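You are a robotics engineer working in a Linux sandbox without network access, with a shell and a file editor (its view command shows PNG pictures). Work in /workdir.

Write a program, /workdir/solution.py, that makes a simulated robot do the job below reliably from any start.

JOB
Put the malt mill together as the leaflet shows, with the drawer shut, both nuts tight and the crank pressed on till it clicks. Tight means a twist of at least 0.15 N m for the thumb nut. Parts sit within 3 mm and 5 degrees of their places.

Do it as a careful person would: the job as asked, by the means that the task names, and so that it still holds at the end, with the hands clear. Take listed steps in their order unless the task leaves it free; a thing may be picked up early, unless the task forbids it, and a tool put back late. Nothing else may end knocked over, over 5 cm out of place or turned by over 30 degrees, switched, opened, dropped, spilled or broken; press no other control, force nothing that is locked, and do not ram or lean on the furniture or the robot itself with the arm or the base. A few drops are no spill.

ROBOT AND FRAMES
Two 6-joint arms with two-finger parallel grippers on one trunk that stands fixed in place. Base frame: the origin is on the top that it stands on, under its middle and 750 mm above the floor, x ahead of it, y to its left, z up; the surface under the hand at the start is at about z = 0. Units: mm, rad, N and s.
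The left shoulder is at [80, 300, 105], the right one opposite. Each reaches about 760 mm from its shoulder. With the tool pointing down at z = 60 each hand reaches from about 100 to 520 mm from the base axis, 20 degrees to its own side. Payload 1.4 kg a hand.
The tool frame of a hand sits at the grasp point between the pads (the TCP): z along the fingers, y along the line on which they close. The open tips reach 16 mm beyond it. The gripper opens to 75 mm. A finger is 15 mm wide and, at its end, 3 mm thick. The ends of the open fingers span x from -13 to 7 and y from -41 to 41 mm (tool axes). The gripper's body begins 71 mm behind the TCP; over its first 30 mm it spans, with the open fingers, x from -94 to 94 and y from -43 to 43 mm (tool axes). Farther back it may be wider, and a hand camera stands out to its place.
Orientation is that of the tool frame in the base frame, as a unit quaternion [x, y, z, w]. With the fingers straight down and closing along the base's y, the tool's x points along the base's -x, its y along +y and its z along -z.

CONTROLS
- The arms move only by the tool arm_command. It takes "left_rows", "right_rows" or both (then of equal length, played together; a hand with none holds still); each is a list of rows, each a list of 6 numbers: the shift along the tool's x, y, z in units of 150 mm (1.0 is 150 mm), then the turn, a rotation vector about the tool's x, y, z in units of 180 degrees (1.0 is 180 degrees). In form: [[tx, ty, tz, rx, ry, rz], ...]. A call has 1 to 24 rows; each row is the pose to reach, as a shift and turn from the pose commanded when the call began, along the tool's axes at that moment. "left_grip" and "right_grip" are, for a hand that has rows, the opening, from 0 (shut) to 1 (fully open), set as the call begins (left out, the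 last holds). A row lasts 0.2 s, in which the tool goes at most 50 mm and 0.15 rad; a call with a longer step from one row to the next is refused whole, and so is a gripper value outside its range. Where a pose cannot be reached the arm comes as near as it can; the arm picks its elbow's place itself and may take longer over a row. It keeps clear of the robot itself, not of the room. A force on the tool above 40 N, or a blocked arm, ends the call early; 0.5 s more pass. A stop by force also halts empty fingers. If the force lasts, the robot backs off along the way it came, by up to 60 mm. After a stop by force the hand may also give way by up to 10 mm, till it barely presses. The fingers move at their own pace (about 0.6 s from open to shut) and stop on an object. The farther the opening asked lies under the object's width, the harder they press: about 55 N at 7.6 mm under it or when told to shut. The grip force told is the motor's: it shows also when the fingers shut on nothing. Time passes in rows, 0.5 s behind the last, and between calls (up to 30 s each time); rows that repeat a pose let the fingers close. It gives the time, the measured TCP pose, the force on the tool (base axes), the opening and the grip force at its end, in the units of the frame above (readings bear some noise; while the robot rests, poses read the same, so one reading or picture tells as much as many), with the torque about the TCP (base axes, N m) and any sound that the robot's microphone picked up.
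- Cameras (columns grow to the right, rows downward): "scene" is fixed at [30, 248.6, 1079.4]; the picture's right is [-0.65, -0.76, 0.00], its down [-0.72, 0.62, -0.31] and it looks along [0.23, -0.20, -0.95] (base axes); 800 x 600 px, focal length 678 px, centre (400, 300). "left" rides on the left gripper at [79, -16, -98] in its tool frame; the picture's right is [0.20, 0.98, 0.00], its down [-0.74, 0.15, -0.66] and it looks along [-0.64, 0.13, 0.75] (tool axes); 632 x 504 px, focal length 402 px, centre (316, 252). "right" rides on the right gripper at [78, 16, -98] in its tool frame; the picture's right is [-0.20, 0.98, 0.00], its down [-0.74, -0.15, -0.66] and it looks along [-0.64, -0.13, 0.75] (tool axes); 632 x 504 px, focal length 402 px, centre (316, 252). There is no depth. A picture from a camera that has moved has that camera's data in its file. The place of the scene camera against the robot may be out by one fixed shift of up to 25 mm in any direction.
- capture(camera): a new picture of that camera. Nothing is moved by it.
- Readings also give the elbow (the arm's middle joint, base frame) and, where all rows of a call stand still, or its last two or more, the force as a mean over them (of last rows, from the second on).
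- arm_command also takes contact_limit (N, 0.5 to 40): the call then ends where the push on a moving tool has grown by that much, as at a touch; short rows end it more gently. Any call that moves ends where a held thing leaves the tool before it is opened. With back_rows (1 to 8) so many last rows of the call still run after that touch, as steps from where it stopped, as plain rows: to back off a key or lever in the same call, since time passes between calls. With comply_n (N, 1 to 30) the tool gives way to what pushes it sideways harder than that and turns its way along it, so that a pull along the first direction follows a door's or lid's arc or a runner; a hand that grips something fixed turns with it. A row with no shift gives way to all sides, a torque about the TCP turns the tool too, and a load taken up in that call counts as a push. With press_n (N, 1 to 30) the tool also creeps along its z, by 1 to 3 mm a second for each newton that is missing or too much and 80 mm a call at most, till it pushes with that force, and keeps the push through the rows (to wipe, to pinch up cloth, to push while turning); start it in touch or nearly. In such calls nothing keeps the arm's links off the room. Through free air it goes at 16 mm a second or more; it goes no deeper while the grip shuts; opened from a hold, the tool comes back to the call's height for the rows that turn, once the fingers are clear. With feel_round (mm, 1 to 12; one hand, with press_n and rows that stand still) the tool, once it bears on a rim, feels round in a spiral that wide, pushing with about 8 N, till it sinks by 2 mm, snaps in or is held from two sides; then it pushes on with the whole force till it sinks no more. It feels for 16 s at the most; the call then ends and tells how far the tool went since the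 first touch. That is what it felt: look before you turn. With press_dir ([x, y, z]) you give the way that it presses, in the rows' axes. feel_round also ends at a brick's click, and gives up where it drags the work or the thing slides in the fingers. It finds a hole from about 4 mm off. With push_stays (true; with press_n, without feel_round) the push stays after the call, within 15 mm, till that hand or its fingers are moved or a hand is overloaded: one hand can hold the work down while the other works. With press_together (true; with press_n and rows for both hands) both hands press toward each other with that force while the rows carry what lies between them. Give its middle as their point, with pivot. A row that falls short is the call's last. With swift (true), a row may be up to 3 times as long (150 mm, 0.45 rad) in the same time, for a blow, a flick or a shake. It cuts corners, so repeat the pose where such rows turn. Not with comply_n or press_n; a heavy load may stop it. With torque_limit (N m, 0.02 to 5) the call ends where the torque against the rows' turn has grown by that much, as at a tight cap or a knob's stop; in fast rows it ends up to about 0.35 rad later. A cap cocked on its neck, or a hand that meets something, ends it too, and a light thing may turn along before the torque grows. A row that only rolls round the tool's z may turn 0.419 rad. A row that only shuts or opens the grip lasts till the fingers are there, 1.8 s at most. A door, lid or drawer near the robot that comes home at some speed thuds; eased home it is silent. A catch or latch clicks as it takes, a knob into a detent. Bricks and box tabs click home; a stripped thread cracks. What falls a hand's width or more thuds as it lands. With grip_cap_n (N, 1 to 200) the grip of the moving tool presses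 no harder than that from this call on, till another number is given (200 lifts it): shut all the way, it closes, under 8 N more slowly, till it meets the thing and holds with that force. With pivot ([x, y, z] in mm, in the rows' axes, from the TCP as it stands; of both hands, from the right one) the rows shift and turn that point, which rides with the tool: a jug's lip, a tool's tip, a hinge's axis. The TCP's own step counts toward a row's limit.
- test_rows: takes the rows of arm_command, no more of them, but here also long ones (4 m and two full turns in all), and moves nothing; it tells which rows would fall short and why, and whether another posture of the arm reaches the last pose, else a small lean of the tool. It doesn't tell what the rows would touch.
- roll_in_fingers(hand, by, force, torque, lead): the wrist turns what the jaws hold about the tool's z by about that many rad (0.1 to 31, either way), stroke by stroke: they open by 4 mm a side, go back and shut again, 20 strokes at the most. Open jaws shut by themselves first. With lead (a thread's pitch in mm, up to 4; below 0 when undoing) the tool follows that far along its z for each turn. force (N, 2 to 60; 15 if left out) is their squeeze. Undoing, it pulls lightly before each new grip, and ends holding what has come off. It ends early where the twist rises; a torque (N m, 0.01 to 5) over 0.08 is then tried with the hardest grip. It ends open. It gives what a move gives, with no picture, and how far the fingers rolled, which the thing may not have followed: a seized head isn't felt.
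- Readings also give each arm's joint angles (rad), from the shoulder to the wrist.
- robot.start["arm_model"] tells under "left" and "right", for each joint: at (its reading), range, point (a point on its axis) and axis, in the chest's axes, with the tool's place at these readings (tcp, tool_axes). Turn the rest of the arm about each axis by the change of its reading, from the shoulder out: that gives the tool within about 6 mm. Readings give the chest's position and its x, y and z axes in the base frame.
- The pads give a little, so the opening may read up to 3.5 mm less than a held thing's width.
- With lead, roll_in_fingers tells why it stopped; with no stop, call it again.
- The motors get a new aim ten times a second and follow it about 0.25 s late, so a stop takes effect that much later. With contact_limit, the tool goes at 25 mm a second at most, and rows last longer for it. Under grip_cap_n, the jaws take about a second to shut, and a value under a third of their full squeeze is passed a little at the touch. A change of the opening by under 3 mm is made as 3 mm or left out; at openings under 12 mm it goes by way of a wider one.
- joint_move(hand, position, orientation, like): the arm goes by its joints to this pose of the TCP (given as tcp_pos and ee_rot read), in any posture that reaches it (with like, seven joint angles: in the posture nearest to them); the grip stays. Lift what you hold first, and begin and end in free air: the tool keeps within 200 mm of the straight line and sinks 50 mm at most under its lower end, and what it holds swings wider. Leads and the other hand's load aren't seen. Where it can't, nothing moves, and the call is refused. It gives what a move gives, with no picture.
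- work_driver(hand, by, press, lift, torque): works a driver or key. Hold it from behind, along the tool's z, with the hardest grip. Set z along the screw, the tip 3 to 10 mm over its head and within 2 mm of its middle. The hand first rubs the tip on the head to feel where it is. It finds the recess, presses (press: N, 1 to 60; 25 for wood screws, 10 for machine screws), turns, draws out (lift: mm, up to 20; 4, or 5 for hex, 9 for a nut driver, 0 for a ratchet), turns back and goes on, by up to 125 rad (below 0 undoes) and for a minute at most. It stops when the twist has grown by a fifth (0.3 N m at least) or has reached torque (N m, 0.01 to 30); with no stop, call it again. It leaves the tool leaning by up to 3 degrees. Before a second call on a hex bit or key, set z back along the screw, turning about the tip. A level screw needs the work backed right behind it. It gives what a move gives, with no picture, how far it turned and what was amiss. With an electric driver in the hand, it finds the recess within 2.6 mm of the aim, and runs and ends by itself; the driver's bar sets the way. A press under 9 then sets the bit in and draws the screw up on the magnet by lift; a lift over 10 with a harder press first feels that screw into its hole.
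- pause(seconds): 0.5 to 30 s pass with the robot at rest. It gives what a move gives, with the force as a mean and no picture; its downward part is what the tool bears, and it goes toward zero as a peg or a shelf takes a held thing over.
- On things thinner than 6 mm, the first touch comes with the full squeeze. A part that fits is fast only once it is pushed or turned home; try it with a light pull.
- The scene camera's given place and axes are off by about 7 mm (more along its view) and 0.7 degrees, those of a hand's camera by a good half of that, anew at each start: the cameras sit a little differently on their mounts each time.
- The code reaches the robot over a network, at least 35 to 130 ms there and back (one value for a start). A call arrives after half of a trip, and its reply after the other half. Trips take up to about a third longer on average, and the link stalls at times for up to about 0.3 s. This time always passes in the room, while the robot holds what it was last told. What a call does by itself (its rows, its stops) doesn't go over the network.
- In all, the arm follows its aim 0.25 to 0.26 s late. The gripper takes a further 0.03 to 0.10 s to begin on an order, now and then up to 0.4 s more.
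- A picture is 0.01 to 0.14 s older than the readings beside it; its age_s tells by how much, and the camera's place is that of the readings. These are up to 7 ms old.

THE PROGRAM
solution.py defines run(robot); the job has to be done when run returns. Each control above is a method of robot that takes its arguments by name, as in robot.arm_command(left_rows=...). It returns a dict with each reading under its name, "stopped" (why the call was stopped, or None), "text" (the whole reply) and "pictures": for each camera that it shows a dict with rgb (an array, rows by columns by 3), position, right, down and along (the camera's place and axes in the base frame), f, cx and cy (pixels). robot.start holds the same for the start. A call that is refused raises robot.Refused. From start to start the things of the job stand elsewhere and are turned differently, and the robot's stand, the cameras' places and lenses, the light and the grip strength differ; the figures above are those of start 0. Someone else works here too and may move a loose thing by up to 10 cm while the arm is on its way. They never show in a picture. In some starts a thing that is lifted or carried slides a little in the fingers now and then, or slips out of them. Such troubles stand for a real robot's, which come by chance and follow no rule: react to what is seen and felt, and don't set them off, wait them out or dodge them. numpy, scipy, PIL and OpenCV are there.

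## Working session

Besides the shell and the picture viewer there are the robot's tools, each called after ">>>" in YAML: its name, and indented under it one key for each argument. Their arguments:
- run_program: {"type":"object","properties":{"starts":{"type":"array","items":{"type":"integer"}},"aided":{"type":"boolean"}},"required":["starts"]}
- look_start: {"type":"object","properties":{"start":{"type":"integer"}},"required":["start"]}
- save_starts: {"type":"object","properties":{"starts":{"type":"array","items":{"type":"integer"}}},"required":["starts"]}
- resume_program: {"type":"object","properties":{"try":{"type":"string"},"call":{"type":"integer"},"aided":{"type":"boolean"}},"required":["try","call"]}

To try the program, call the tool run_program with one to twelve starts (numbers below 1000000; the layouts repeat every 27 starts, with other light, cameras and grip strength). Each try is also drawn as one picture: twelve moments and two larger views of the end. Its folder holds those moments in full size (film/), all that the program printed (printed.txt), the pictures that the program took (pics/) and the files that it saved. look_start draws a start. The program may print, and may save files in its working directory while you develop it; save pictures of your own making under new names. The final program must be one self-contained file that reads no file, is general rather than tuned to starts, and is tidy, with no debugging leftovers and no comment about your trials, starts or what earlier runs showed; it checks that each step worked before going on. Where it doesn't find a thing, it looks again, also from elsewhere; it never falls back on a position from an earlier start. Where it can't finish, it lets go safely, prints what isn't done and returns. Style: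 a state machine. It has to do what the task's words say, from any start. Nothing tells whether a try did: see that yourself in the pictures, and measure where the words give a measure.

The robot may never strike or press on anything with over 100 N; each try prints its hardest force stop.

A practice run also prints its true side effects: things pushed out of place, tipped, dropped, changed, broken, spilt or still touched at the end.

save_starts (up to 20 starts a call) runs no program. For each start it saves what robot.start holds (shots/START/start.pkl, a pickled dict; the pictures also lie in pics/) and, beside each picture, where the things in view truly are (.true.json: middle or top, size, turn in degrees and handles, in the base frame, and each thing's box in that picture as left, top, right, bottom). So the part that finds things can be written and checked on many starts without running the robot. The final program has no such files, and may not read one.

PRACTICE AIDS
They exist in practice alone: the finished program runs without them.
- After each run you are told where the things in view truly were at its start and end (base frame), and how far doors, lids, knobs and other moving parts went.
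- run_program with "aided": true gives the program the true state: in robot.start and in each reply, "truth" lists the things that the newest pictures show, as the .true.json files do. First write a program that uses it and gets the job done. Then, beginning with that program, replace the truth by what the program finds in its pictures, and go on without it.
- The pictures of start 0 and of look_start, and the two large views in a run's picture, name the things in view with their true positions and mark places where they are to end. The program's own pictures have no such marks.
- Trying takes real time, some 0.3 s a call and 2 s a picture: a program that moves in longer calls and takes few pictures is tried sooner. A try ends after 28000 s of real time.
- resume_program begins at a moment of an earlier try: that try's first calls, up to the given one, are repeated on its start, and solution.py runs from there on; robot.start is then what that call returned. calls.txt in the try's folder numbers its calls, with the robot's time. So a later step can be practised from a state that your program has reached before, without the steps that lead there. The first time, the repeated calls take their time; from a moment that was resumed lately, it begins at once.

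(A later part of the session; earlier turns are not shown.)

```bash
cd /workdir; wc -l src/*; cat build.sh; ls runs | tail -12
```

```text
   185 src/10_geometry.py
   262 src/20_shapes.py
   169 src/30_belief.py
   293 src/40_vision.py
   314 src/50_motion.py
   422 src/60_world.py
   264 src/70_grasps.py
    75 src/75_floor.py
   439 src/80_skills.py
   298 src/90_job.py
     1 src/dev_0.py
    16 src/dev_a.py
    23 src/dev_b.py
    17 src/dev_c.py
    13 src/dev_d.py
    16 src/dev_h.py
   106 src/dev_hooks.py
     7 src/dev_survey.py
  2920 total
#!/bin/bash
# build.sh [dev files..]: joins src/NN_*.py (+ dev files) into solution.py
cd /workdir; cat src/[0-9]*.py > solution.py
if [ $# -gt 0 ]; then cat src/dev_hooks.py >> solution.py; for f in "$@"; do cat src/dev_$f.py >> solution.py; done; fi
python3 -m py_compile solution.py
053_start8
053_start9
054_start102
054_start90
054_start94
054_start97
054_start98
055_start103
055_start105
055_start106
055_start107
055_start93
```

```bash
cd /workdir; cat src/50_motion.py
```

```text
# --------------------------------------------------------------------------------------- motion

FAR = 40          # clearances beyond this are not worked out
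FREE = 10         # the clearance kept in free air
BODY_SPARE = 16   # the robot keeps its hands, as it reads them, this far from its body
JOINT_SPARE = 0.03
JOINT_STEPS = np.array([45, 45, 35, 25, 20, 12])      # a way is checked so many times for each rad of a joint


class Hand:
    """One arm with its gripper and camera."""

    def __init__(self, world, name):
        self.world, self.name, self.side = world, name, SIDES[name]
        self.model = ArmModel(world.belief, self.side, np.zeros(6))
        self.take_readings(world.robot.start)
        self.told_mount = inv(self.told_pose) @ told_camera(world.robot.start["pictures"][name])
        self.camera = Thing(world.belief, name + " camera", None, self.model, self.told_mount, spread((2.7, 2.7, 5), 0.3 * DEG))
        self.lens = Lens(world.robot.start["pictures"][name])
        self.load, self.pinch, self.aim, self.spring, self.stopped = None, None, self.q, np.zeros(6), None

    @property
    def pose(self):
        return self.model.pose

    @property
    def other(self):
        return next(hand for hand in self.world.hands if hand is not self)

    @property
    def lag(self):
        """How far the TCP trails its aim."""
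        return (links(self.side, self.q + self.spring)[-1] - links(self.side, self.q)[-1])[:3, 3]

    def take_readings(self, reply):
        self.told_pose = links(self.side, np.delete(reply[self.name + "_joint angles"], 2))[-1]
        self.told_pose[:3, 3] = reply[self.name + "_tcp_pos"]
        self.q = joints_for(self.side, self.told_pose)
        self.model.set_joints(self.q)
        self.opening = reply[self.name + "_gripper_width"]
        self.force = np.array(reply.get(self.name + "_mean force", reply[self.name + "_contact_force"]))
        self.torque = np.array(reply[self.name + "_ft_torque"])

    # ---- what is in the way

    def balls(self, q, opening=None):
        """Centres and radii of balls that cover the arm."""
        chain = self.model.links(q)
        hand = roomy_balls(self.side, self.opening if opening is None else opening)
        arm = np.stack([apply(chain[link], np.array(point)) for link, point, _ in ARM_BALLS], -2)
        radii = np.r_[hand[:, 3], [radius + 5 for _, _, radius in ARM_BALLS]]
        return np.concatenate([apply(chain[-1], hand[:, :3]), arm], -2), radii

    def clearance(self, q, opening=None, ignore=(), extra=()):
        """The least gap between the arm, at each of the postures q, and anything else."""
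        centres, radii = self.balls(q, opening)
        solids = self.world.obstacles(ignore=[*ignore, self.load]) + list(extra)
        room = least_gap(centres, radii, solids)
        outer, upper = slice(0, -len(ARM_BALLS)), slice(-len(ARM_BALLS), 5 - len(ARM_BALLS))
        big = radii > 8
        as_read = apply(pose(1000 * Z) @ links(self.side, q)[-1] @ inv(self.model.tool(q)), centres[:, outer])
        room = np.minimum(room, least_gap(as_read, radii[outer] + BODY_SPARE, [(FIXTURES, pose(1000 * Z))]))
        room = np.minimum(room, ball_gap(centres[:, outer][:, big[outer]], radii[outer][big[outer]], centres[:, upper], radii[upper]))
        if self.other not in ignore:
            theirs, their_radii = self.other.balls(self.other.q[None])
            mine, those = big | (np.arange(len(radii)) % 7 == 0), (their_radii > 8) | (np.arange(len(their_radii)) % 7 == 0)
            room = np.minimum(room, ball_gap(centres[:, mine], radii[mine], theirs[:, those], their_radii[those]) - 25)
        return room

    def load_clearance(self, q, ignore=()):
        if not self.load:
            return np.full(len(q), FAR)
        points = apply(self.model.tool(q) @ self.load.local, self.load.shape.skin)
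        solids = self.world.obstacles(ignore=[*ignore, self.load]) + [(FIXTURES, np.eye(4))]
        theirs, their_radii = self.other.balls(self.other.q[None])
        room = ball_gap(points[:, ::9], 0, theirs[:, their_radii > 8], their_radii[their_radii > 8])
        return np.minimum(room, least_gap(points, np.zeros(points.shape[1]), solids))

    def room(self, q):
        return np.minimum(self.clearance(q), self.load_clearance(q))

    def shifted(self, q, shift):
        """A posture near q that has the TCP about that far off."""
        nudges = np.eye(6)[:3] * 0.01
        slope = (links(self.side, q + nudges)[-1] - links(self.side, q)[-1])[:, :3, 3]
        return q + np.linalg.solve(slope @ slope.T + 0.1 * np.eye(3), slope @ shift) @ nudges

    def route(self, goal):
        """Postures that lead to `goal` through free air."""
        ends = np.array([self.q, goal])
        end_room = np.minimum(self.room(ends) - 2.5, FREE)

        def clear(q):
            return self.room(q) >= np.minimum(FREE, (end_room + 40 * norm(q[:, None] - ends)).min(1))

        def free(a, b):
            steps = np.linspace(a, b, int(np.abs(b - a) @ JOINT_STEPS) + 2)
            return all(clear(steps[k::3]).all() for k in range(min(3, len(steps))))

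        if free(*ends):
            return [goal]
        rest, way = self.low_way(goal, clear, free) or self.any_way(goal, free), []
        while len(rest) > 1:
            rest = rest[next((j for j in range(len(rest) - 1, 1, -1) if free(rest[0], rest[j])), 1):]
            way.append(rest[0])
        return way

    def low_way(self, goal, clear, free):
        """The best way, short and with the load kept low, through a lattice of postures above and beside the straight way."""
        cells = np.array(list(itertools.product(range(8), range(9), (0, -1, 1, -2, 2))))
        straight = np.linspace(self.q, goal, 8)
        outs = unit((links(self.side, straight)[-1][:, :3, 3] - LINK_ENDS[0] * (1, self.side, 1)) * (1, 1, 0))
        axes = np.array([[self.shifted(q, 25 * Z) - q, self.shifted(q, 45 * out) - q] for q, out in zip(straight, outs)])
        q = straight[cells[:, 0]] + (cells[:, 1:, None] * axes[cells[:, 0]]).sum(1)
        inner = cells[:, 1:].any(1)
        q[inner] = np.clip(q[inner], JOINT_LOW + JOINT_SPARE, JOINT_HIGH - JOINT_SPARE)
        tolls = 1 + (apply(self.model.tool(q) @ self.load.local, self.load.shape.corners)[..., 2].min(1) / 100 if self.load else 0 * q[:, 0])
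        nodes = clear(q)
        joined = (np.abs(cells[:, None] - cells).max(2) == 1) & nodes & nodes[:, None]
        costs = np.where(joined, (norm((q[:, None] - q) * JOINT_STEPS) + 0.01) * np.outer(tolls, tolls), 0)
        passable = functools.cache(lambda a, b: free(q[a], q[b]))
        for _ in range(40):
            before = dijkstra(costs, indices=0, return_predecessors=True)[1]
            path = [len(cells) * 7 // 8]
            while before[path[0]] >= 0:
                path.insert(0, before[path[0]])
            blocked = [edge for edge in itertools.pairwise(path) if not passable(*edge)]
            if not blocked:
                return None if path[0] else list(q[path])
            costs[tuple(np.transpose(blocked))] = 0

    def any_way(self, goal, free):
        """A way found by growing two random trees towards each other."""
        start = self.q
        trees = [[(start, None)], [(goal, None)]]
        for k in range(500):
            tree, other = trees[k % 2], trees[1 - k % 2]
            if k % 8 < 2:
                near = tree[-1]
                aim = self.shifted(near[0], 30 * Z)
            else:
                aim = start + (goal - start) * RANDOM.uniform() + (0, -0.25, -0.1, -0.1, 0, 0) + RANDOM.normal(size=6) * (0.15 + k / 500)
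                near = min(tree, key=lambda node: norm(node[0] - aim))
                aim = near[0] + (aim - near[0]) * min(1, RANDOM.uniform(0.1, 0.8) / norm(aim - near[0]))
            aim = np.clip(aim, JOINT_LOW + JOINT_SPARE, JOINT_HIGH - JOINT_SPARE)
            if not free(near[0], aim):
                continue
            tree.append((aim, near))
            meet = min(other, key=lambda node: norm(node[0] - aim))
            if free(aim, meet[0]):
                halves = [[], []]
                for half, node in zip(halves, (tree[-1], meet) if k % 2 == 0 else (meet, tree[-1])):
                    while node:
                        half.append(node[0])
                        node = node[1]
                return halves[0][::-1] + halves[1]
        raise NoWay(f"the {self.name} arm finds no free way")

    # ---- moving

    def play(self, postures, springs=None, opening=None, **options):
        """Sends the postures as rows.  Returns whether they ran without a stop.

        The soft joints trail `self.aim`: by some sag, and by `self.spring`, which has built up since it was last
        set to nought.  Each posture is aimed beyond by as much, or else by the sag and its own one of the `springs`.
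        """
        aims, sag = postures + (self.spring if springs is None else springs), self.aim - self.q - self.spring
        for part in np.split(aims, range(24, len(aims), 24)):
            rows = log(inv(links(self.side, self.aim)[-1]) @ links(self.side, part + sag)[-1])
            options[self.name + "_rows"] = (rows / np.repeat([150, PI], 3)).tolist()
            if opening is not None:
                options[self.name + "_grip"] = float(np.clip(opening / FULL_OPENING, 0, 1))
            try:
                reply = self.world.robot.arm_command(**options)
            except self.world.robot.Refused as refusal:
                raise Setback(f"a move was refused: {refusal}")
            for hand in self.world.hands:
                hand.take_readings(reply)
            self.aim, self.spring, self.stopped = part[-1] + sag, part[-1] - self.q, reply["stopped"]
            halted = [hand for hand in self.world.hands if self.stopped or f"{hand.name} hand out of reach" in reply["text"]]
            for hand in halted:      # the robot has taken its aim back to where the arm is
                hand.aim, hand.spring = hand.q, np.zeros(6)
            self.world.hear(reply)
            if self in halted:
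                break
        return not self.stopped

    def follow(self, postures, pace=1.0, **options):
        """Moves through the postures, easing in and out; at pace 1 the tool goes 35 mm a row."""
        dense = np.vstack([np.linspace(a, b, int(norm(b - a) * 100) + 2) for a, b in itertools.pairwise([self.q, *postures])])
        tools = links(self.side, dense)[-1]
        far, turn = gap(tools[:-1], tools[1:])
        gone = np.r_[0, np.cumsum(np.maximum(far / 35, turn / 0.11) / pace)]
        rows = int(gone[-1] * 1.15 + 1.7)
        shares = np.arange(1, rows + 1) / rows
        marks = gone[-1] * (shares - 0.14 * np.sin(2 * PI * shares) / (2 * PI))
        return self.play(np.stack([np.interp(marks, gone, column) for column in dense.T], -1), **options)

    def exert(self, tools, force, torque=np.zeros(3)):
        """Moves through the true poses `tools`, after changing the push that it feels to this force and torque."""
        q, now = self.model.solve(tools), self.q
        if joint_room(q).min() < -0.03:
            raise Setback(f"the {self.name} arm cannot reach along its line")
        self.spring = sprung(self.side, now, -self.force, -self.torque)
        springs = sprung(self.side, q, force, torque)
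        extra = int(np.abs(springs[0] - self.spring).max() / 0.03)
        return self.play(np.vstack([np.tile(now, (extra, 1)), q]), np.vstack([np.linspace(self.spring, springs[0], extra + 1)[1:], springs]))

    def bear(self, force, point):
        """Adds this force, as if applied at the point, to its push."""
        q, more = self.q, sprung(self.side, self.q, force, np.cross(point - self.pose[:3, 3], force) / 1000)
        return self.play(np.tile(q, (3, 1)), self.spring + np.outer([0.5, 1, 1], more))

    def relax(self, share=1.0):
        """Takes back this share of the push that it has built up."""
        springs = np.linspace(self.spring, (1 - share) * self.spring, int(np.abs(self.spring).max() / 0.03) + 2)[1:]
        self.play(np.tile(self.q, (len(springs), 1)), springs)

    def travel(self, goal):
        """Goes through free air to the posture `goal`."""
        if joint_room(goal) < -0.01:
            raise Setback(f"the {self.name} arm cannot reach where it is to go")
        for attempt in range(3):
            self.spring = np.zeros(6)
            if TRACE and not self.load and np.abs(self.aim - self.q).max() > 1.5 * DEG: print('    sag', self.world.robot.calls, (self.aim - self.q) / DEG)
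            if not self.load and np.abs(self.aim - self.q).max() > 2.5 * DEG:      # more than an empty arm sags
                self.aim = self.q
            done = self.follow(self.route(goal), 0.75 if self.load else 1.0)
            if TRACE: dev_travel(self, goal)
            if done and np.abs(self.q - goal).max() < (5 if attempt else 3) * DEG:
                return
            if not done and "left the tool" not in self.stopped:
                break
        raise Setback(f"the {self.name} arm was held up on its way")

    def line(self, target, speed=15, **options):
        """Takes the tool straight to the true pose `target`, at `speed` mm a row."""
        far, turn = gap(self.pose, target)
        postures = self.model.solve(between(self.pose, target, np.linspace(0, 1, int(far / 5 + turn / 0.03) + 2)[1:]))
        if joint_room(postures).min() < -0.01:
            raise Setback(f"the {self.name} arm cannot reach along its line")
        return self.follow(postures, speed / 35, **options)

    def withdraw(self, tool, distance):
        """Draws the fingers straight back from the pose `tool`; what the arm cannot do of that, it goes up instead."""
        postures = self.model.solve(tool @ back(np.linspace(0, distance, 9)[1:]))
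        postures = [self.q, *postures[np.cumprod(joint_room(postures) > -0.01) > 0]]
        self.follow([*postures, self.shifted(postures[-1], distance * (9 - len(postures)) / 8 * Z)], 0.25)

    def settle(self, target, within=0.4, tries=4):
        """Corrects for the joints' lag till the tool rests at `target`."""
        for _ in range(tries):
            far, turn = gap(self.pose, target)
            if far + 40 * turn < within or not self.line(target):
                break

    def grip(self, opening, force=200):
        for _ in range(3):
            if abs(opening - self.opening) < 1.5 or self.play(np.tile(self.q, (2, 1)), opening=opening, grip_cap_n=force):
                break

    # ---- looking

    def snap(self):
        picture = self.world.robot.capture(camera=self.name)["pictures"][self.name]
        self.q = joints_for(self.side, told_camera(picture) @ inv(self.told_mount))
        self.model.set_joints(self.q)
        return View(self, picture["rgb"], self.q, self.opening)

    def viewpoints(self, targets, distances, flattest, count):
        """Up to `count` free postures from which the camera looks at one of the targets."""
        n = 25 * count
        down = np.arccos(RANDOM.uniform(np.cos(flattest), 1, n))
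        sight = apply(about(Z, RANDOM.uniform(0, 2 * PI, n)) @ about(Y, down), -Z)
        across = unit(np.cross(sight, RANDOM.normal(size=(n, 3))))
        eye = RANDOM.choice(targets, n) - sight * RANDOM.uniform(*distances, (n, 1))
        cameras = from_axes(across, np.cross(sight, across), sight, eye) @ about(X, RANDOM.uniform(-20, -8, n) * DEG)
        q = self.model.solve(cameras @ inv(self.camera.local))
        q = q[(joint_room(q) > 0.1) & (np.abs(q[:, 4] - PI / 2) < 1.2)][:count]
        return q[self.room(q) > FREE + 8] if len(q) else q

    def shows(self, q, points, solids):
        """For each posture and point, whether the camera would see the point."""
        cameras = self.model.tool(q) @ self.camera.local
        free = self.lens.free_of([(gripper(round(self.opening)), inv(self.camera.local))])
        shown = self.lens.read(free, self.lens.pixels(apply(inv(cameras), points)))
        for row, eye in zip(shown, cameras[:, :3, 3]):
            for shape, T in solids:
                near = np.nonzero(row & (norm(np.cross(unit(points - eye), apply(T, shape.middle) - eye)) < shape.radius))[0]
                if len(near):
                    row[near] = ~shape.hides(apply(inv(T), eye), apply(inv(T), points[near]))
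        return shown


def least_gap(centres, radii, solids):
    """For each row of balls, the least gap to the table and to the solids, given as (shape, pose)."""
    room = np.minimum((centres[..., 2] - radii).min(-1), FAR)
    low, high = centres.min(1) - radii.max(), centres.max(1) + radii.max()
    for shape, T in solids:
        corners = apply(T, shape.corners)
        rows = np.nonzero(((low < corners.max(0) + FAR) & (high > corners.min(0) - FAR)).all(1))[0]
        local = apply(inv(T), centres[rows])
        beyond = np.maximum(shape.low - local, local - shape.high).max(-1) - radii
        row, ball = np.nonzero(beyond < room[rows, None])
        if len(row):
            np.minimum.at(room, rows[row], shape.heights(local[row, ball]).min(1) - radii[ball])
    return room


def ball_gap(centres, radii, others, other_radii):
    square = (centres ** 2).sum(-1)[..., None] + (others ** 2).sum(-1)[:, None] - 2 * centres @ np.swapaxes(others, 1, 2)
    return (np.sqrt(np.maximum(square, 0)) - np.reshape(radii, (-1, 1)) - other_radii).min((1, 2))
```

```bash
cd /workdir; cat src/60_world.py
```

```text
# ---------------------------------------------------------------------------------------- world

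UNEXPLORED = Shape([box((100, 700), (-650, 650), (0, 70), PAPER), box((160, 700), (-220, 220), (0, 160), PAPER),
                    box((250, 700), (-420, 420), (0, 160), PAPER),
                    hull([(x, y, z) for x, z in ((440, 0), (570, 275), (800, 275), (800, 0)) for y in (-420, 420)], PAPER)], step=100)
TABLE_SPOTS = np.array([(x, y, 20) for x in range(140, 541, 40) for y in range(-600, 601, 40)], float)
TABLE_LOW, TABLE_HIGH = (100, -600), (560, 600)
FLATNESS = np.diag([0, 0, 1 / 0.3, 1 / (0.05 * DEG), 1 / (0.05 * DEG), 0]) ** 2
GOOD_FIT, SURE_FIT = 0.3, 0.45
TRACE = None
SURPRISE = 40     # a match farther than this from the belief (chi squared) is taken for a false one
NUDGED, SLID, SLIPPED = spread(4, 5 * DEG), spread((4, 4, 0), (0, 0, 4 * DEG)), spread((3, 0.3, 3), np.array([2, 5, 2]) * DEG)
CREPT = spread((0.3, 4, 0.3), 0.3 * DEG)      # the shut drawer may creep out
PARKED = np.array([-0.25, -0.45, 1.45, 1.25, PI / 2, 0])
MODEL_DOUBT, VIEW_PLAY = spread(0.25, 0.15 * DEG), spread(1.2, 0.3 * DEG)
SIZE_DOUBT = 0.2  # how far a model's size may be off, which shows as an error in depth


class World:
    """The robot and all it knows of the things on the table."""

    def __init__(self, robot):
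        self.robot, self.belief = robot, Belief()
        self.hands = [Hand(self, name) for name in SIDES]
        self.things = []
        self.frame, self.leaflet = self.add("frame", FRAME), self.add("leaflet", LEAFLET)
        self.drawer, self.lid, self.hopper = self.add("drawer", DRAWER), self.add("lid", LID), self.add("hopper", HOPPER)
        self.boards = [self.add("roller board", ROLLER_BOARD), self.add("hopper board", HOPPER_BOARD)]
        self.rollers = [self.add("drive roller", DRIVE_ROLLER), self.add("short roller", SHORT_ROLLER)]
        self.crank = self.add("crank", CRANK)
        self.caps = [self.add(f"cap {k}", CAP) for k in (1, 2)]
        self.nuts = [self.add(f"nut {k}", NUT) for k in (1, 2)]
        self.standing, self.scenery, self.fitted = [self.frame, *self.boards], [self.leaflet, *self.boards], []
        self.explored, self.sounds, self.mirages, self.unknown = False, "", [], []

    def add(self, name, shape):
        self.things.append(Thing(self.belief, name, shape))
        return self.things[-1]

    def hear(self, reply):
        self.sounds += str(reply.get("heard", ""))
        for hand in self.hands:
            thing = hand.load
            if thing and hand.opening < 0.4 * hand.pinch.width:
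                hand.load, hand.model.burden = None, 0
                thing.lose()
                raise Slip(f"the {thing.name} slipped out of the fingers")

    def solids(self, but=None):
        return [(thing.shape, thing.pose) for thing in self.things if thing.known and thing is not but]

    @property
    def mill(self):
        """The frame and all that has been put on it."""
        return [thing for thing in self.things if thing.rides_on(self.frame)]

    def obstacles(self, ignore=()):
        known = [(thing.shape, thing.pose) for thing in self.things if thing.known and thing not in ignore]
        return known + [(shape, np.eye(4)) for shape in self.unknown]

    @contextlib.contextmanager
    def wary(self, space):
        """For a while, keeps the arms out of a space where things may be that have not been seen."""
        self.unknown = [space]
        try:
            yield
        finally:
            self.unknown = []

    def match(self, views, shape, guess, J, solids):
        """Fits a shape near the guess, whose doubt is that of J @ the belief's errors."""
        cov = shape.moves @ (self.belief.cov(J) + MODEL_DOUBT) @ shape.moves
        to_middle = adjoint(pose(-apply(guess, shape.middle)) @ guess)
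        loose = to_middle @ cov @ to_middle.T
        slack = np.sqrt(np.diag(loose) @ np.repeat([1, shape.radius ** 2 / 3], 3))
        starts = [guess]
        if slack > 2.5:
            starts += [*search(shape, guess[None], loose, views, 0.4 * slack, keep=1 + int(slack > 10)),
                       *guess @ exp(RANDOM.multivariate_normal(np.zeros(6), cov, 3 * int(slack > 5)))]
        depth = np.r_[apply(inv(guess), views[0].camera[:3, 3]) - shape.middle, 0, 0, 0] * SIZE_DOUBT / shape.radius
        fit = max((Fit(shape, start, guess, cov, views, solids, MODEL_DOUBT + np.outer(depth, depth)) for start in starts),
                  key=lambda fit: fit.quality)
        fit.slack, fit.off = slack, log(inv(guess) @ fit.pose)
        if fit.amount:
            off = log(inv(guess) @ fit.pose)
            if off @ np.linalg.solve(cov + np.linalg.inv(fit.information + np.linalg.inv(spread(100, 1))), off) > SURPRISE:
                fit.quality = 0
        return fit

    def take_in(self, fit, guess, J):
        self.belief.learn(J, fit.information, fit.pull + fit.information @ log(inv(guess) @ fit.pose))

    def measure(self, view, thing, least, shift=0):
        """Matches the thing to the view, where it is believed to be or else within `shift` (a covariance) of that.

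        A good match goes into the belief.  If it took the shift, the arms' calibration may be to blame as well.
        """
        view.hand.model.set_joints(view.q)
        view.place()
        J = thing.seen_from(view.hand.camera)[1]
        solids = self.solids(but=thing) + view.intruders
        fit = self.match([view], thing.shape, thing.pose, J, solids)
        if np.any(shift) and fit.quality < SURE_FIT:
            before = self.belief.P.copy()
            thing.doubt(shift)
            for hand in self.hands:
                hand.model.doubt()
            wider = self.match([view], thing.shape, thing.pose, J, solids)
            if wider.quality > max(fit.quality + 0.1, least) and wider.amount > 8 + 0.55 * thing.shape.radius:
                fit = wider
            else:
                self.belief.P = before
        fit.good = fit.amount > 12 and fit.quality > least * np.clip(0.4 + 4.7 / fit.amount ** 0.5, 0.7, 1)
        thing.denied = fit.amount > 30 and fit.quality < 0.1
        if fit.good:
            self.take_in(fit, thing.pose, J)
            view.place()
        if TRACE: TRACE(view, thing, fit)
        return fit

    def look(self, hand, *things, afar=False):
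        """Takes a picture and measures the things in it, which may have been nudged; returns those that were made out."""
        view = hand.snap()
        view.intruders = [(gripper(round(hand.other.opening)), hand.other.pose)]
        return [thing for thing in things
                if self.measure(view, thing, *((SURE_FIT, 9 * self.nudge(thing)) if afar else (GOOD_FIT, self.nudge(thing)))).good]

    def nudge(self, thing):
        """How the thing may have moved unnoticed, as a covariance."""
        if isinstance(thing.parent, ArmModel):
            return adjoint(inv(thing.local)) @ SLIPPED @ adjoint(inv(thing.local)).T
        if thing is self.drawer and thing in self.fitted:
            return CREPT
        return SLID if thing in self.standing else 0 * NUDGED if thing in self.fitted else NUDGED

    def candidates(self, thing, views, low, high, loose=None):
        """The best fits of a thing that lies loose between the table's points `low` and `high`."""
        shape, step, solids = thing.shape, 3 + 0.16 * thing.shape.radius, self.solids(but=thing)
        places = np.array(list(itertools.product(*(np.arange(a, b + step, step) for a, b in zip(low, high)), [0 if thing in self.standing else 7])))
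        places = places[np.abs(places[:, 1]) < TABLE_HIGH[1] + 20 - 0.6 * shape.radius]
        for view in views:      # the boards' holders look like a nut, but bear other parts
            view.overlook([(other, T) for other, T in solids if shape is NUT or other.materials[0] != BOARD])
        seeds = []
        ups = shape.ups if self.explored else shape.ups[:1]
        for up in ups:
            rests = shape.resting(up, 1.3 * step)
            hearts = places + apply(rests[0], shape.pieces[0].mean(0))
            hints = pooled([view.colour_scores(shape.materials[0], hearts, step / 2, shape.radius) for view in views])
            chosen = np.argsort(-hints)[:min(2000, 20000 // len(rests) // len(ups))]
            seeds.append((pose(places[chosen, None]) @ rests).reshape(-1, 4, 4))
        seeds, fits = np.concatenate(seeds), []
        if loose is None:
            lift, tip = (2, 0.01) if thing in self.standing else (8, min(0.2, 14 / shape.radius))
            loose = spread((step, step, lift), (tip, tip, step / shape.radius))

        def try_out(starts):
            fits.extend(rough_fit(shape, T, views, solids) for T in starts if not sunk(shape, T, solids))
            fits.sort(key=lambda fit: -self.credit(thing, fit))

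        def near(poses):
            return norm(apply(seeds, shape.middle)[:, None, :2] - apply(poses, shape.middle)[:, :2]).min(1) < 10 + 0.55 * shape.radius

        if thing.last_pose is not None:
            try_out([thing.last_pose, search(shape, thing.last_pose[None], loose / 4, views, 0.2 * step)[0]])
        if shape.spin is X and self.boards[0].known:
            try_out(search(shape, T[None], loose / 4, views, 0.2 * step)[0] for T in self.boards[0].pose @ CRADLES)
        fresh = np.ones(len(seeds), bool)
        for _ in range(3):
            peaks = search(shape, seeds[fresh], loose, views, 0.55 * step, keep=5)
            try_out(peaks)
            fresh &= ~near(peaks)
            if fresh.sum() < 50 or fits and self.credit(thing, fits[0]) > SURE_FIT:
                break
        if fits and len(ups) > 1 and near(fits[0].pose[None]).any():
            try_out(search(shape, seeds[near(fits[0].pose[None])], loose, views, 0.4 * step, keep=4))
        if fits and shape.spin is None:
            bulk = apply(fits[0].pose, shape.spots.mean(0))
            try_out(search(shape, T[None], loose / 4, views, 0.2 * step)[0] for T in pose(bulk) @ QUARTER_TURNS[1:] @ pose(-bulk) @ fits[0].pose)
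        if self.explored:
            try_out([self.laid_flat(shape, fit.pose) for fit in fits[:3]])
        return fits

    def laid_flat(self, shape, T):
        """T, tipped onto the nearest side that the shape can lie on, and set on the ground."""
        T = levelled(T @ pose(shape.middle), max(shape.ups, key=lambda up: T[2, :3] @ up)) @ pose(-shape.middle)
        corners = apply(T, shape.corners)
        return pose((self.ground(corners) - corners[:, 2]).max() * Z) @ T

    def credit(self, thing, fit):
        """A fit's merit, less if it is sunk in the ground, and for each time that such a thing was looked for there in vain."""
        shape, corners = thing.shape, apply(fit.pose, thing.shape.corners)
        depth = (self.ground(corners) - corners[:, 2]).max() * self.explored
        misses = sum(len(distinct(shape, np.array([T, fit.pose]), 8 + 0.1 * shape.radius, 2)) < 2 for kind, T in self.mirages if kind is shape)
        return fit.merit / (1 + (max(depth, 0) / (6 + shape.radius / 12)) ** 4) * 0.75 ** misses

    def beyond_boards(self, points):
        """How far each point is outside the nearest board's edge."""
        return np.min([(np.abs(apply(inv(board.pose), points))[:, :2] - board.shape.high[:2]).max(1) for board in self.boards if board.known]
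                      + [np.full(len(points), np.inf)], 0)

    def ground(self, points):
        return BOARD_TOP * (self.beyond_boards(points) < 0)

    def miss(self, thing):
        """The thing has not been made out where it was believed to be; unless a look from afar shows it, it is lost."""
        thing.confirmed = not thing.confirmed and self.confirm(thing)
        if not thing.confirmed:
            self.mirages.append((thing.shape, thing.pose))
            thing.lose()
        raise Setback(f"the {thing.name} is not where it was")

    def confirm(self, thing):
        """Looks at a thing from afar, allowing for a small move.  Returns whether it was clearly made out."""
        sights, spot = [], thing.middle
        for hand in 2 * sorted((hand for hand in self.hands if not hand.load), key=lambda hand: -hand.side * spot[1]):
            if not hand.other.load:
                self.park(hand.other)
            if self.observe(hand, [thing], spot, away_from=sights, afar=True):
                return True
            sights.append(unit(spot - hand.camera.pose[:3, 3]))
        return False

    def adopt(self, thing, fit):
        """Takes the fit as the thing's pose, which is then only as sure as the camera that saw it best."""
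        view = fit.views[0]
        view.hand.model.set_joints(view.q)
        thing.put(inv(view.camera) @ fit.pose, spread(1.5, 1.5 / thing.shape.radius), view.hand.camera)
        self.leave(thing)
        view.hand.model.set_joints(view.hand.q)

    def leave(self, thing):
        """From now on the thing stays where it is on the table; if it is one that stands flat, that is a measurement."""
        before = self.belief.P
        for _ in range(3 if thing in self.standing else 0):
            self.belief.P = before.copy()
            flat = levelled(pose((0, 0, -thing.pose[2, 3])) @ thing.pose)
            self.belief.learn(thing.jacobian(), FLATNESS, FLATNESS @ log(inv(thing.pose) @ flat))
        thing.attach(None)

    def find(self, thing, views, low=TABLE_LOW, high=TABLE_HIGH, least=0.35):
        """Searches the views for a thing, between the table's points `low` and `high`.  Returns whether it was found."""
        thing.put(None, 0)
        if thing in self.rollers and not self.rollers[0].known:
            self.find_rollers(views, low, high, 0.75 * least)
        else:
            self.find_one(thing, views, low, high, least * (0.4 if thing in self.scenery else 1))
        return thing.known

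    def find_one(self, thing, views, low, high, least):
        fits = self.candidates(thing, views, low, high)
        if TRACE: dev_found(self, thing, fits)
        if fits and thing.last_pose is None:
            thing.last_pose = fits[0].pose
        if fits and self.credit(thing, fits[0]) > least:
            self.adopt(thing, fits[0])

    def find_rollers(self, views, low, high, least):
        """The short roller's model fits both; the drive roller is the one on which the long end is seen."""
        drive, short = self.rollers
        lost = [roller for roller in self.rollers if not roller.known]
        drive.shape = SHORT_ROLLER
        for roller in lost:
            self.find_one(roller, views, low, high, least)
        bodies, solids = [roller.pose for roller in lost if drive.known and short.known], self.solids()
        drive.shape = DRIVE_ROLLER
        for roller in lost:
            roller.lose()
        ends = [(Fit(LONG_END, T, T, spread(1, 0.3 * DEG), views, solids, VIEW_PLAY).merit, k, T) for k, body in enumerate(bodies) for T in body @ HALF_TURN]
        merit, k, T = max(ends, key=lambda option: option[0], default=(0, None, None))
        if TRACE: print('   ends', np.round([end[0] for end in ends], 2).tolist())
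        if merit > 0.7 * least:
            for roller, body in zip(lost, (T, bodies[k - 1])):
                self.adopt(roller, rough_fit(roller.shape, body, views, self.solids()))

    def share_seen(self, view, thing):
        return view.unhidden(apply(thing.pose, thing.shape.spots[::8]), view.blockers([])).mean()

    def calibrate(self, views, things, rounds):
        """Measures the things in all views, the clearest matches first; each round is (least share in sight, least quality)."""
        done = []
        for share, least in rounds:
            for view, thing in itertools.product(views, things):
                if thing.known and (view, thing) not in done and self.share_seen(view, thing) > share:
                    if self.measure(view, thing, least).good:
                        done.append((view, thing))
        for view in views:
            view.place()
        for hand in self.hands:
            hand.model.set_joints(hand.q)
        return done

    def first_sight(self, views):
        """Finds the frame while the arms are still far from calibrated, in whichever single view shows it best."""
        middle = TABLE_SPOTS[np.abs(TABLE_SPOTS[:, 1]) < 250] + 80 * Z
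        best = sorted(views, key=lambda view: -np.maximum(view.colour_scores(GREEN, middle, 6, FRAME.radius), 0).sum())[:4]
        fits = [fit for view in best for fit in self.candidates(self.frame, [view], (200, -260), (500, 260), spread(20, (0.06, 0.06, 0.15)))]
        fit = max(fits, key=lambda fit: fit.merit * min(fit.amount, 200), default=None)
        if fit and fit.quality > 0.35:
            self.adopt(self.frame, fit)
        return self.frame.known

    def face_frame(self, views):
        """The frame looks much the same from behind; this settles which side is its front."""
        front, back = (rough_fit(FRAME, T, views, self.solids(but=self.frame)) for T in self.frame.pose @ HALF_TURN)
        if back.quality > front.quality:
            self.frame.relabel(HALF_TURN[1])
        return abs(back.quality - front.quality)

    def learn_mount(self, views):
        """The open fingers, the same in all of a camera's pictures, show how it sits."""
        hand = views[0].hand
        J = -adjoint(hand.camera.local) @ np.eye(len(self.belief.P))[hand.camera.at]
        fit = self.match([View(hand, view.rgb, hand.q, None) for view in views], OPEN_FINGERS, hand.pose, J, [])
        if fit.quality > GOOD_FIT / 2:
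            self.take_in(fit, hand.pose, J)
        return fit

    def rise(self, hand):
        """Lifts the fingertips straight up from where they start, leaning the tool only as far as the reach asks."""
        start = hand.pose
        lean = unit(np.cross(start[:3, 3] - LINK_ENDS[0] * (1, hand.side, 1), Z))
        postures = []
        for height in np.linspace(start[2, 3], 230, 8)[1:]:
            tools = pose(np.r_[start[:2, 3], height], np.multiply.outer(np.arange(0, 60) * DEG, lean)) @ pose(-start[:3, 3]) @ start
            q = hand.model.solve(tools)
            postures.append(q[np.argmax(joint_room(q) > 0.08)])
        hand.follow(postures, 0.6)

    def tour(self, hand, spots, count, earlier=(), distances=(250, 480)):
        """Takes `count` pictures that, with the earlier ones, show the spots several times, from near and from above."""
        def worth_of(cameras):
            sight = spots - cameras[..., None, :3, 3]
            return np.clip(-400 * sight[..., 2] / norm(sight) ** 2, 0, 1) ** 2

        wanted, stops = np.ones(len(spots)), []
        for view in earlier:
            wanted *= 1 - 0.7 * worth_of(view.camera) * view.unhidden(spots, view.blockers(self.solids()))
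        q = hand.viewpoints(RANDOM.choice(spots, 200, p=wanted / wanted.sum()), distances, 50 * DEG, 500)
        worth = worth_of(hand.model.tool(q) @ hand.camera.local) * hand.shows(q, spots, self.solids())
        for _ in range(count if len(q) else 0):
            best = np.argmax(worth @ wanted)
            stops.append(q[best])
            wanted *= 1 - 0.7 * worth[best]
            worth *= np.minimum(norm(q - q[best]), 1)[:, None]
        views = []
        while stops:
            with contextlib.suppress(NoWay):
                hand.travel(stops.pop(np.argmin(norm(np.array(stops) - hand.q))))
                views.append(hand.snap())
        return views

    def relocate(self, thing):
        """Searches for a thing round where it was last, then farther and farther off."""
        thing.lose()
        last = pose(300 * X) if thing.last_pose is None else thing.last_pose
        views, height = [], np.ptp(thing.shape.corners[:, 2]) + 45
        for reach, count, least in ((130, 3, 0.35), (260, 4, 0.33), (1200, 8, 0.25)):
            spots = TABLE_SPOTS[norm(TABLE_SPOTS[:, :2] - last[:2, 3]) < reach + thing.shape.radius / 2]
            fresh = []
            for hand in self.hands:
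                own = spots[spots[:, 1] * hand.side > -130]
                if not hand.load and len(own) > 0.5 * len(spots):
                    with self.wary(Shape([box((100, 650), (-650, 650), (0, height), PAPER)], step=100)):
                        self.park(hand.other)
                        hand.grip(FULL_OPENING)
                        fresh += self.tour(hand, own, count, views + fresh, (200 + thing.shape.radius, 330 + thing.shape.radius))
            if self.drawer in self.fitted:
                self.drawer.doubt(CREPT)
            self.calibrate(fresh, self.standing + [self.drawer] * (self.drawer in self.fitted), [(0.2, 0.35)])
            views += fresh
            if fresh and self.find(thing, views, spots[:, :2].min(0) - 20, spots[:, :2].max(0) + 20, least):
                if thing is self.frame and last[:3, 0] @ thing.pose[:3, 0] < 0:      # it looks much the same from behind
                    thing.relabel(HALF_TURN[1])
                return
        raise Setback(f"the {thing.name} is not found")

    def observe(self, hand, things, spot, avoid=(), away_from=(), afar=False):
        """Brings the free hand's camera to where it sees the spot best, across the given lines of sight, and measures the things.

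        `avoid` are postures that the other arm is about to take.  From `afar` it takes in a whole thing, and allows for more of a move.
        """
        hand.grip(FULL_OPENING)
        q = hand.viewpoints([spot], np.array([150, 330]) + afar * things[0].shape.radius, (50 if afar else 70) * DEG, 600)
        avoid = np.array([hand.other.q, *avoid])
        if not len(q):
            return []
        theirs, radii = hand.other.balls(avoid)
        theirs, radii = theirs[:, radii > 8].reshape(1, -1, 3), np.tile(radii[radii > 8], len(avoid))
        mine, my_radii = hand.balls(q)
        q = q[ball_gap(mine[:, ::3], my_radii[::3], theirs, radii) > 50]
        if not len(q):
            return []
        solids = self.solids() + [(gripper(round(hand.other.opening)), hand.other.pose)]
        sight = spot - (hand.model.tool(q) @ hand.camera.local)[:, :3, 3]
        worth = np.min([norm(np.cross(unit(sight), line)) for line in away_from] + [np.ones(len(q))], 0) / norm(sight)
        for thing in things:
            points = apply(thing.pose, thing.shape.spots + 1.5 * thing.shape.spot_faces)
            nearest = np.argsort(norm(points - spot))
            worth *= np.sqrt(hand.shows(q, points[nearest[:120:4]], solids).mean(1) * hand.shows(q, points[nearest[::16]], solids).mean(1))
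        worth *= np.exp(-0.1 * norm(q - hand.q))
        for best in np.argsort(-worth)[:3]:
            with contextlib.suppress(NoWay):
                hand.travel(q[best])
                return self.look(hand, *things, afar=afar)
        return []

    def park(self, hand):
        if norm(hand.q - PARKED) > 0.1:
            hand.travel(PARKED)


def sunk(shape, T, solids):
    """Whether a shape at T would be deep in the table or in one of the solids."""
    points = apply(T, shape.spots[::4] - shape.spot_faces[::4])
    inside = np.any([other.heights(apply(inv(at), points)).min(1) < 0 for other, at in solids], 0)
    return np.mean(inside | (points[:, 2] < -4)) > 0.35


def rough_fit(shape, T, views, solids):
    return Fit(shape, T, T, spread(3, 3 / shape.radius), views, solids, VIEW_PLAY)
```

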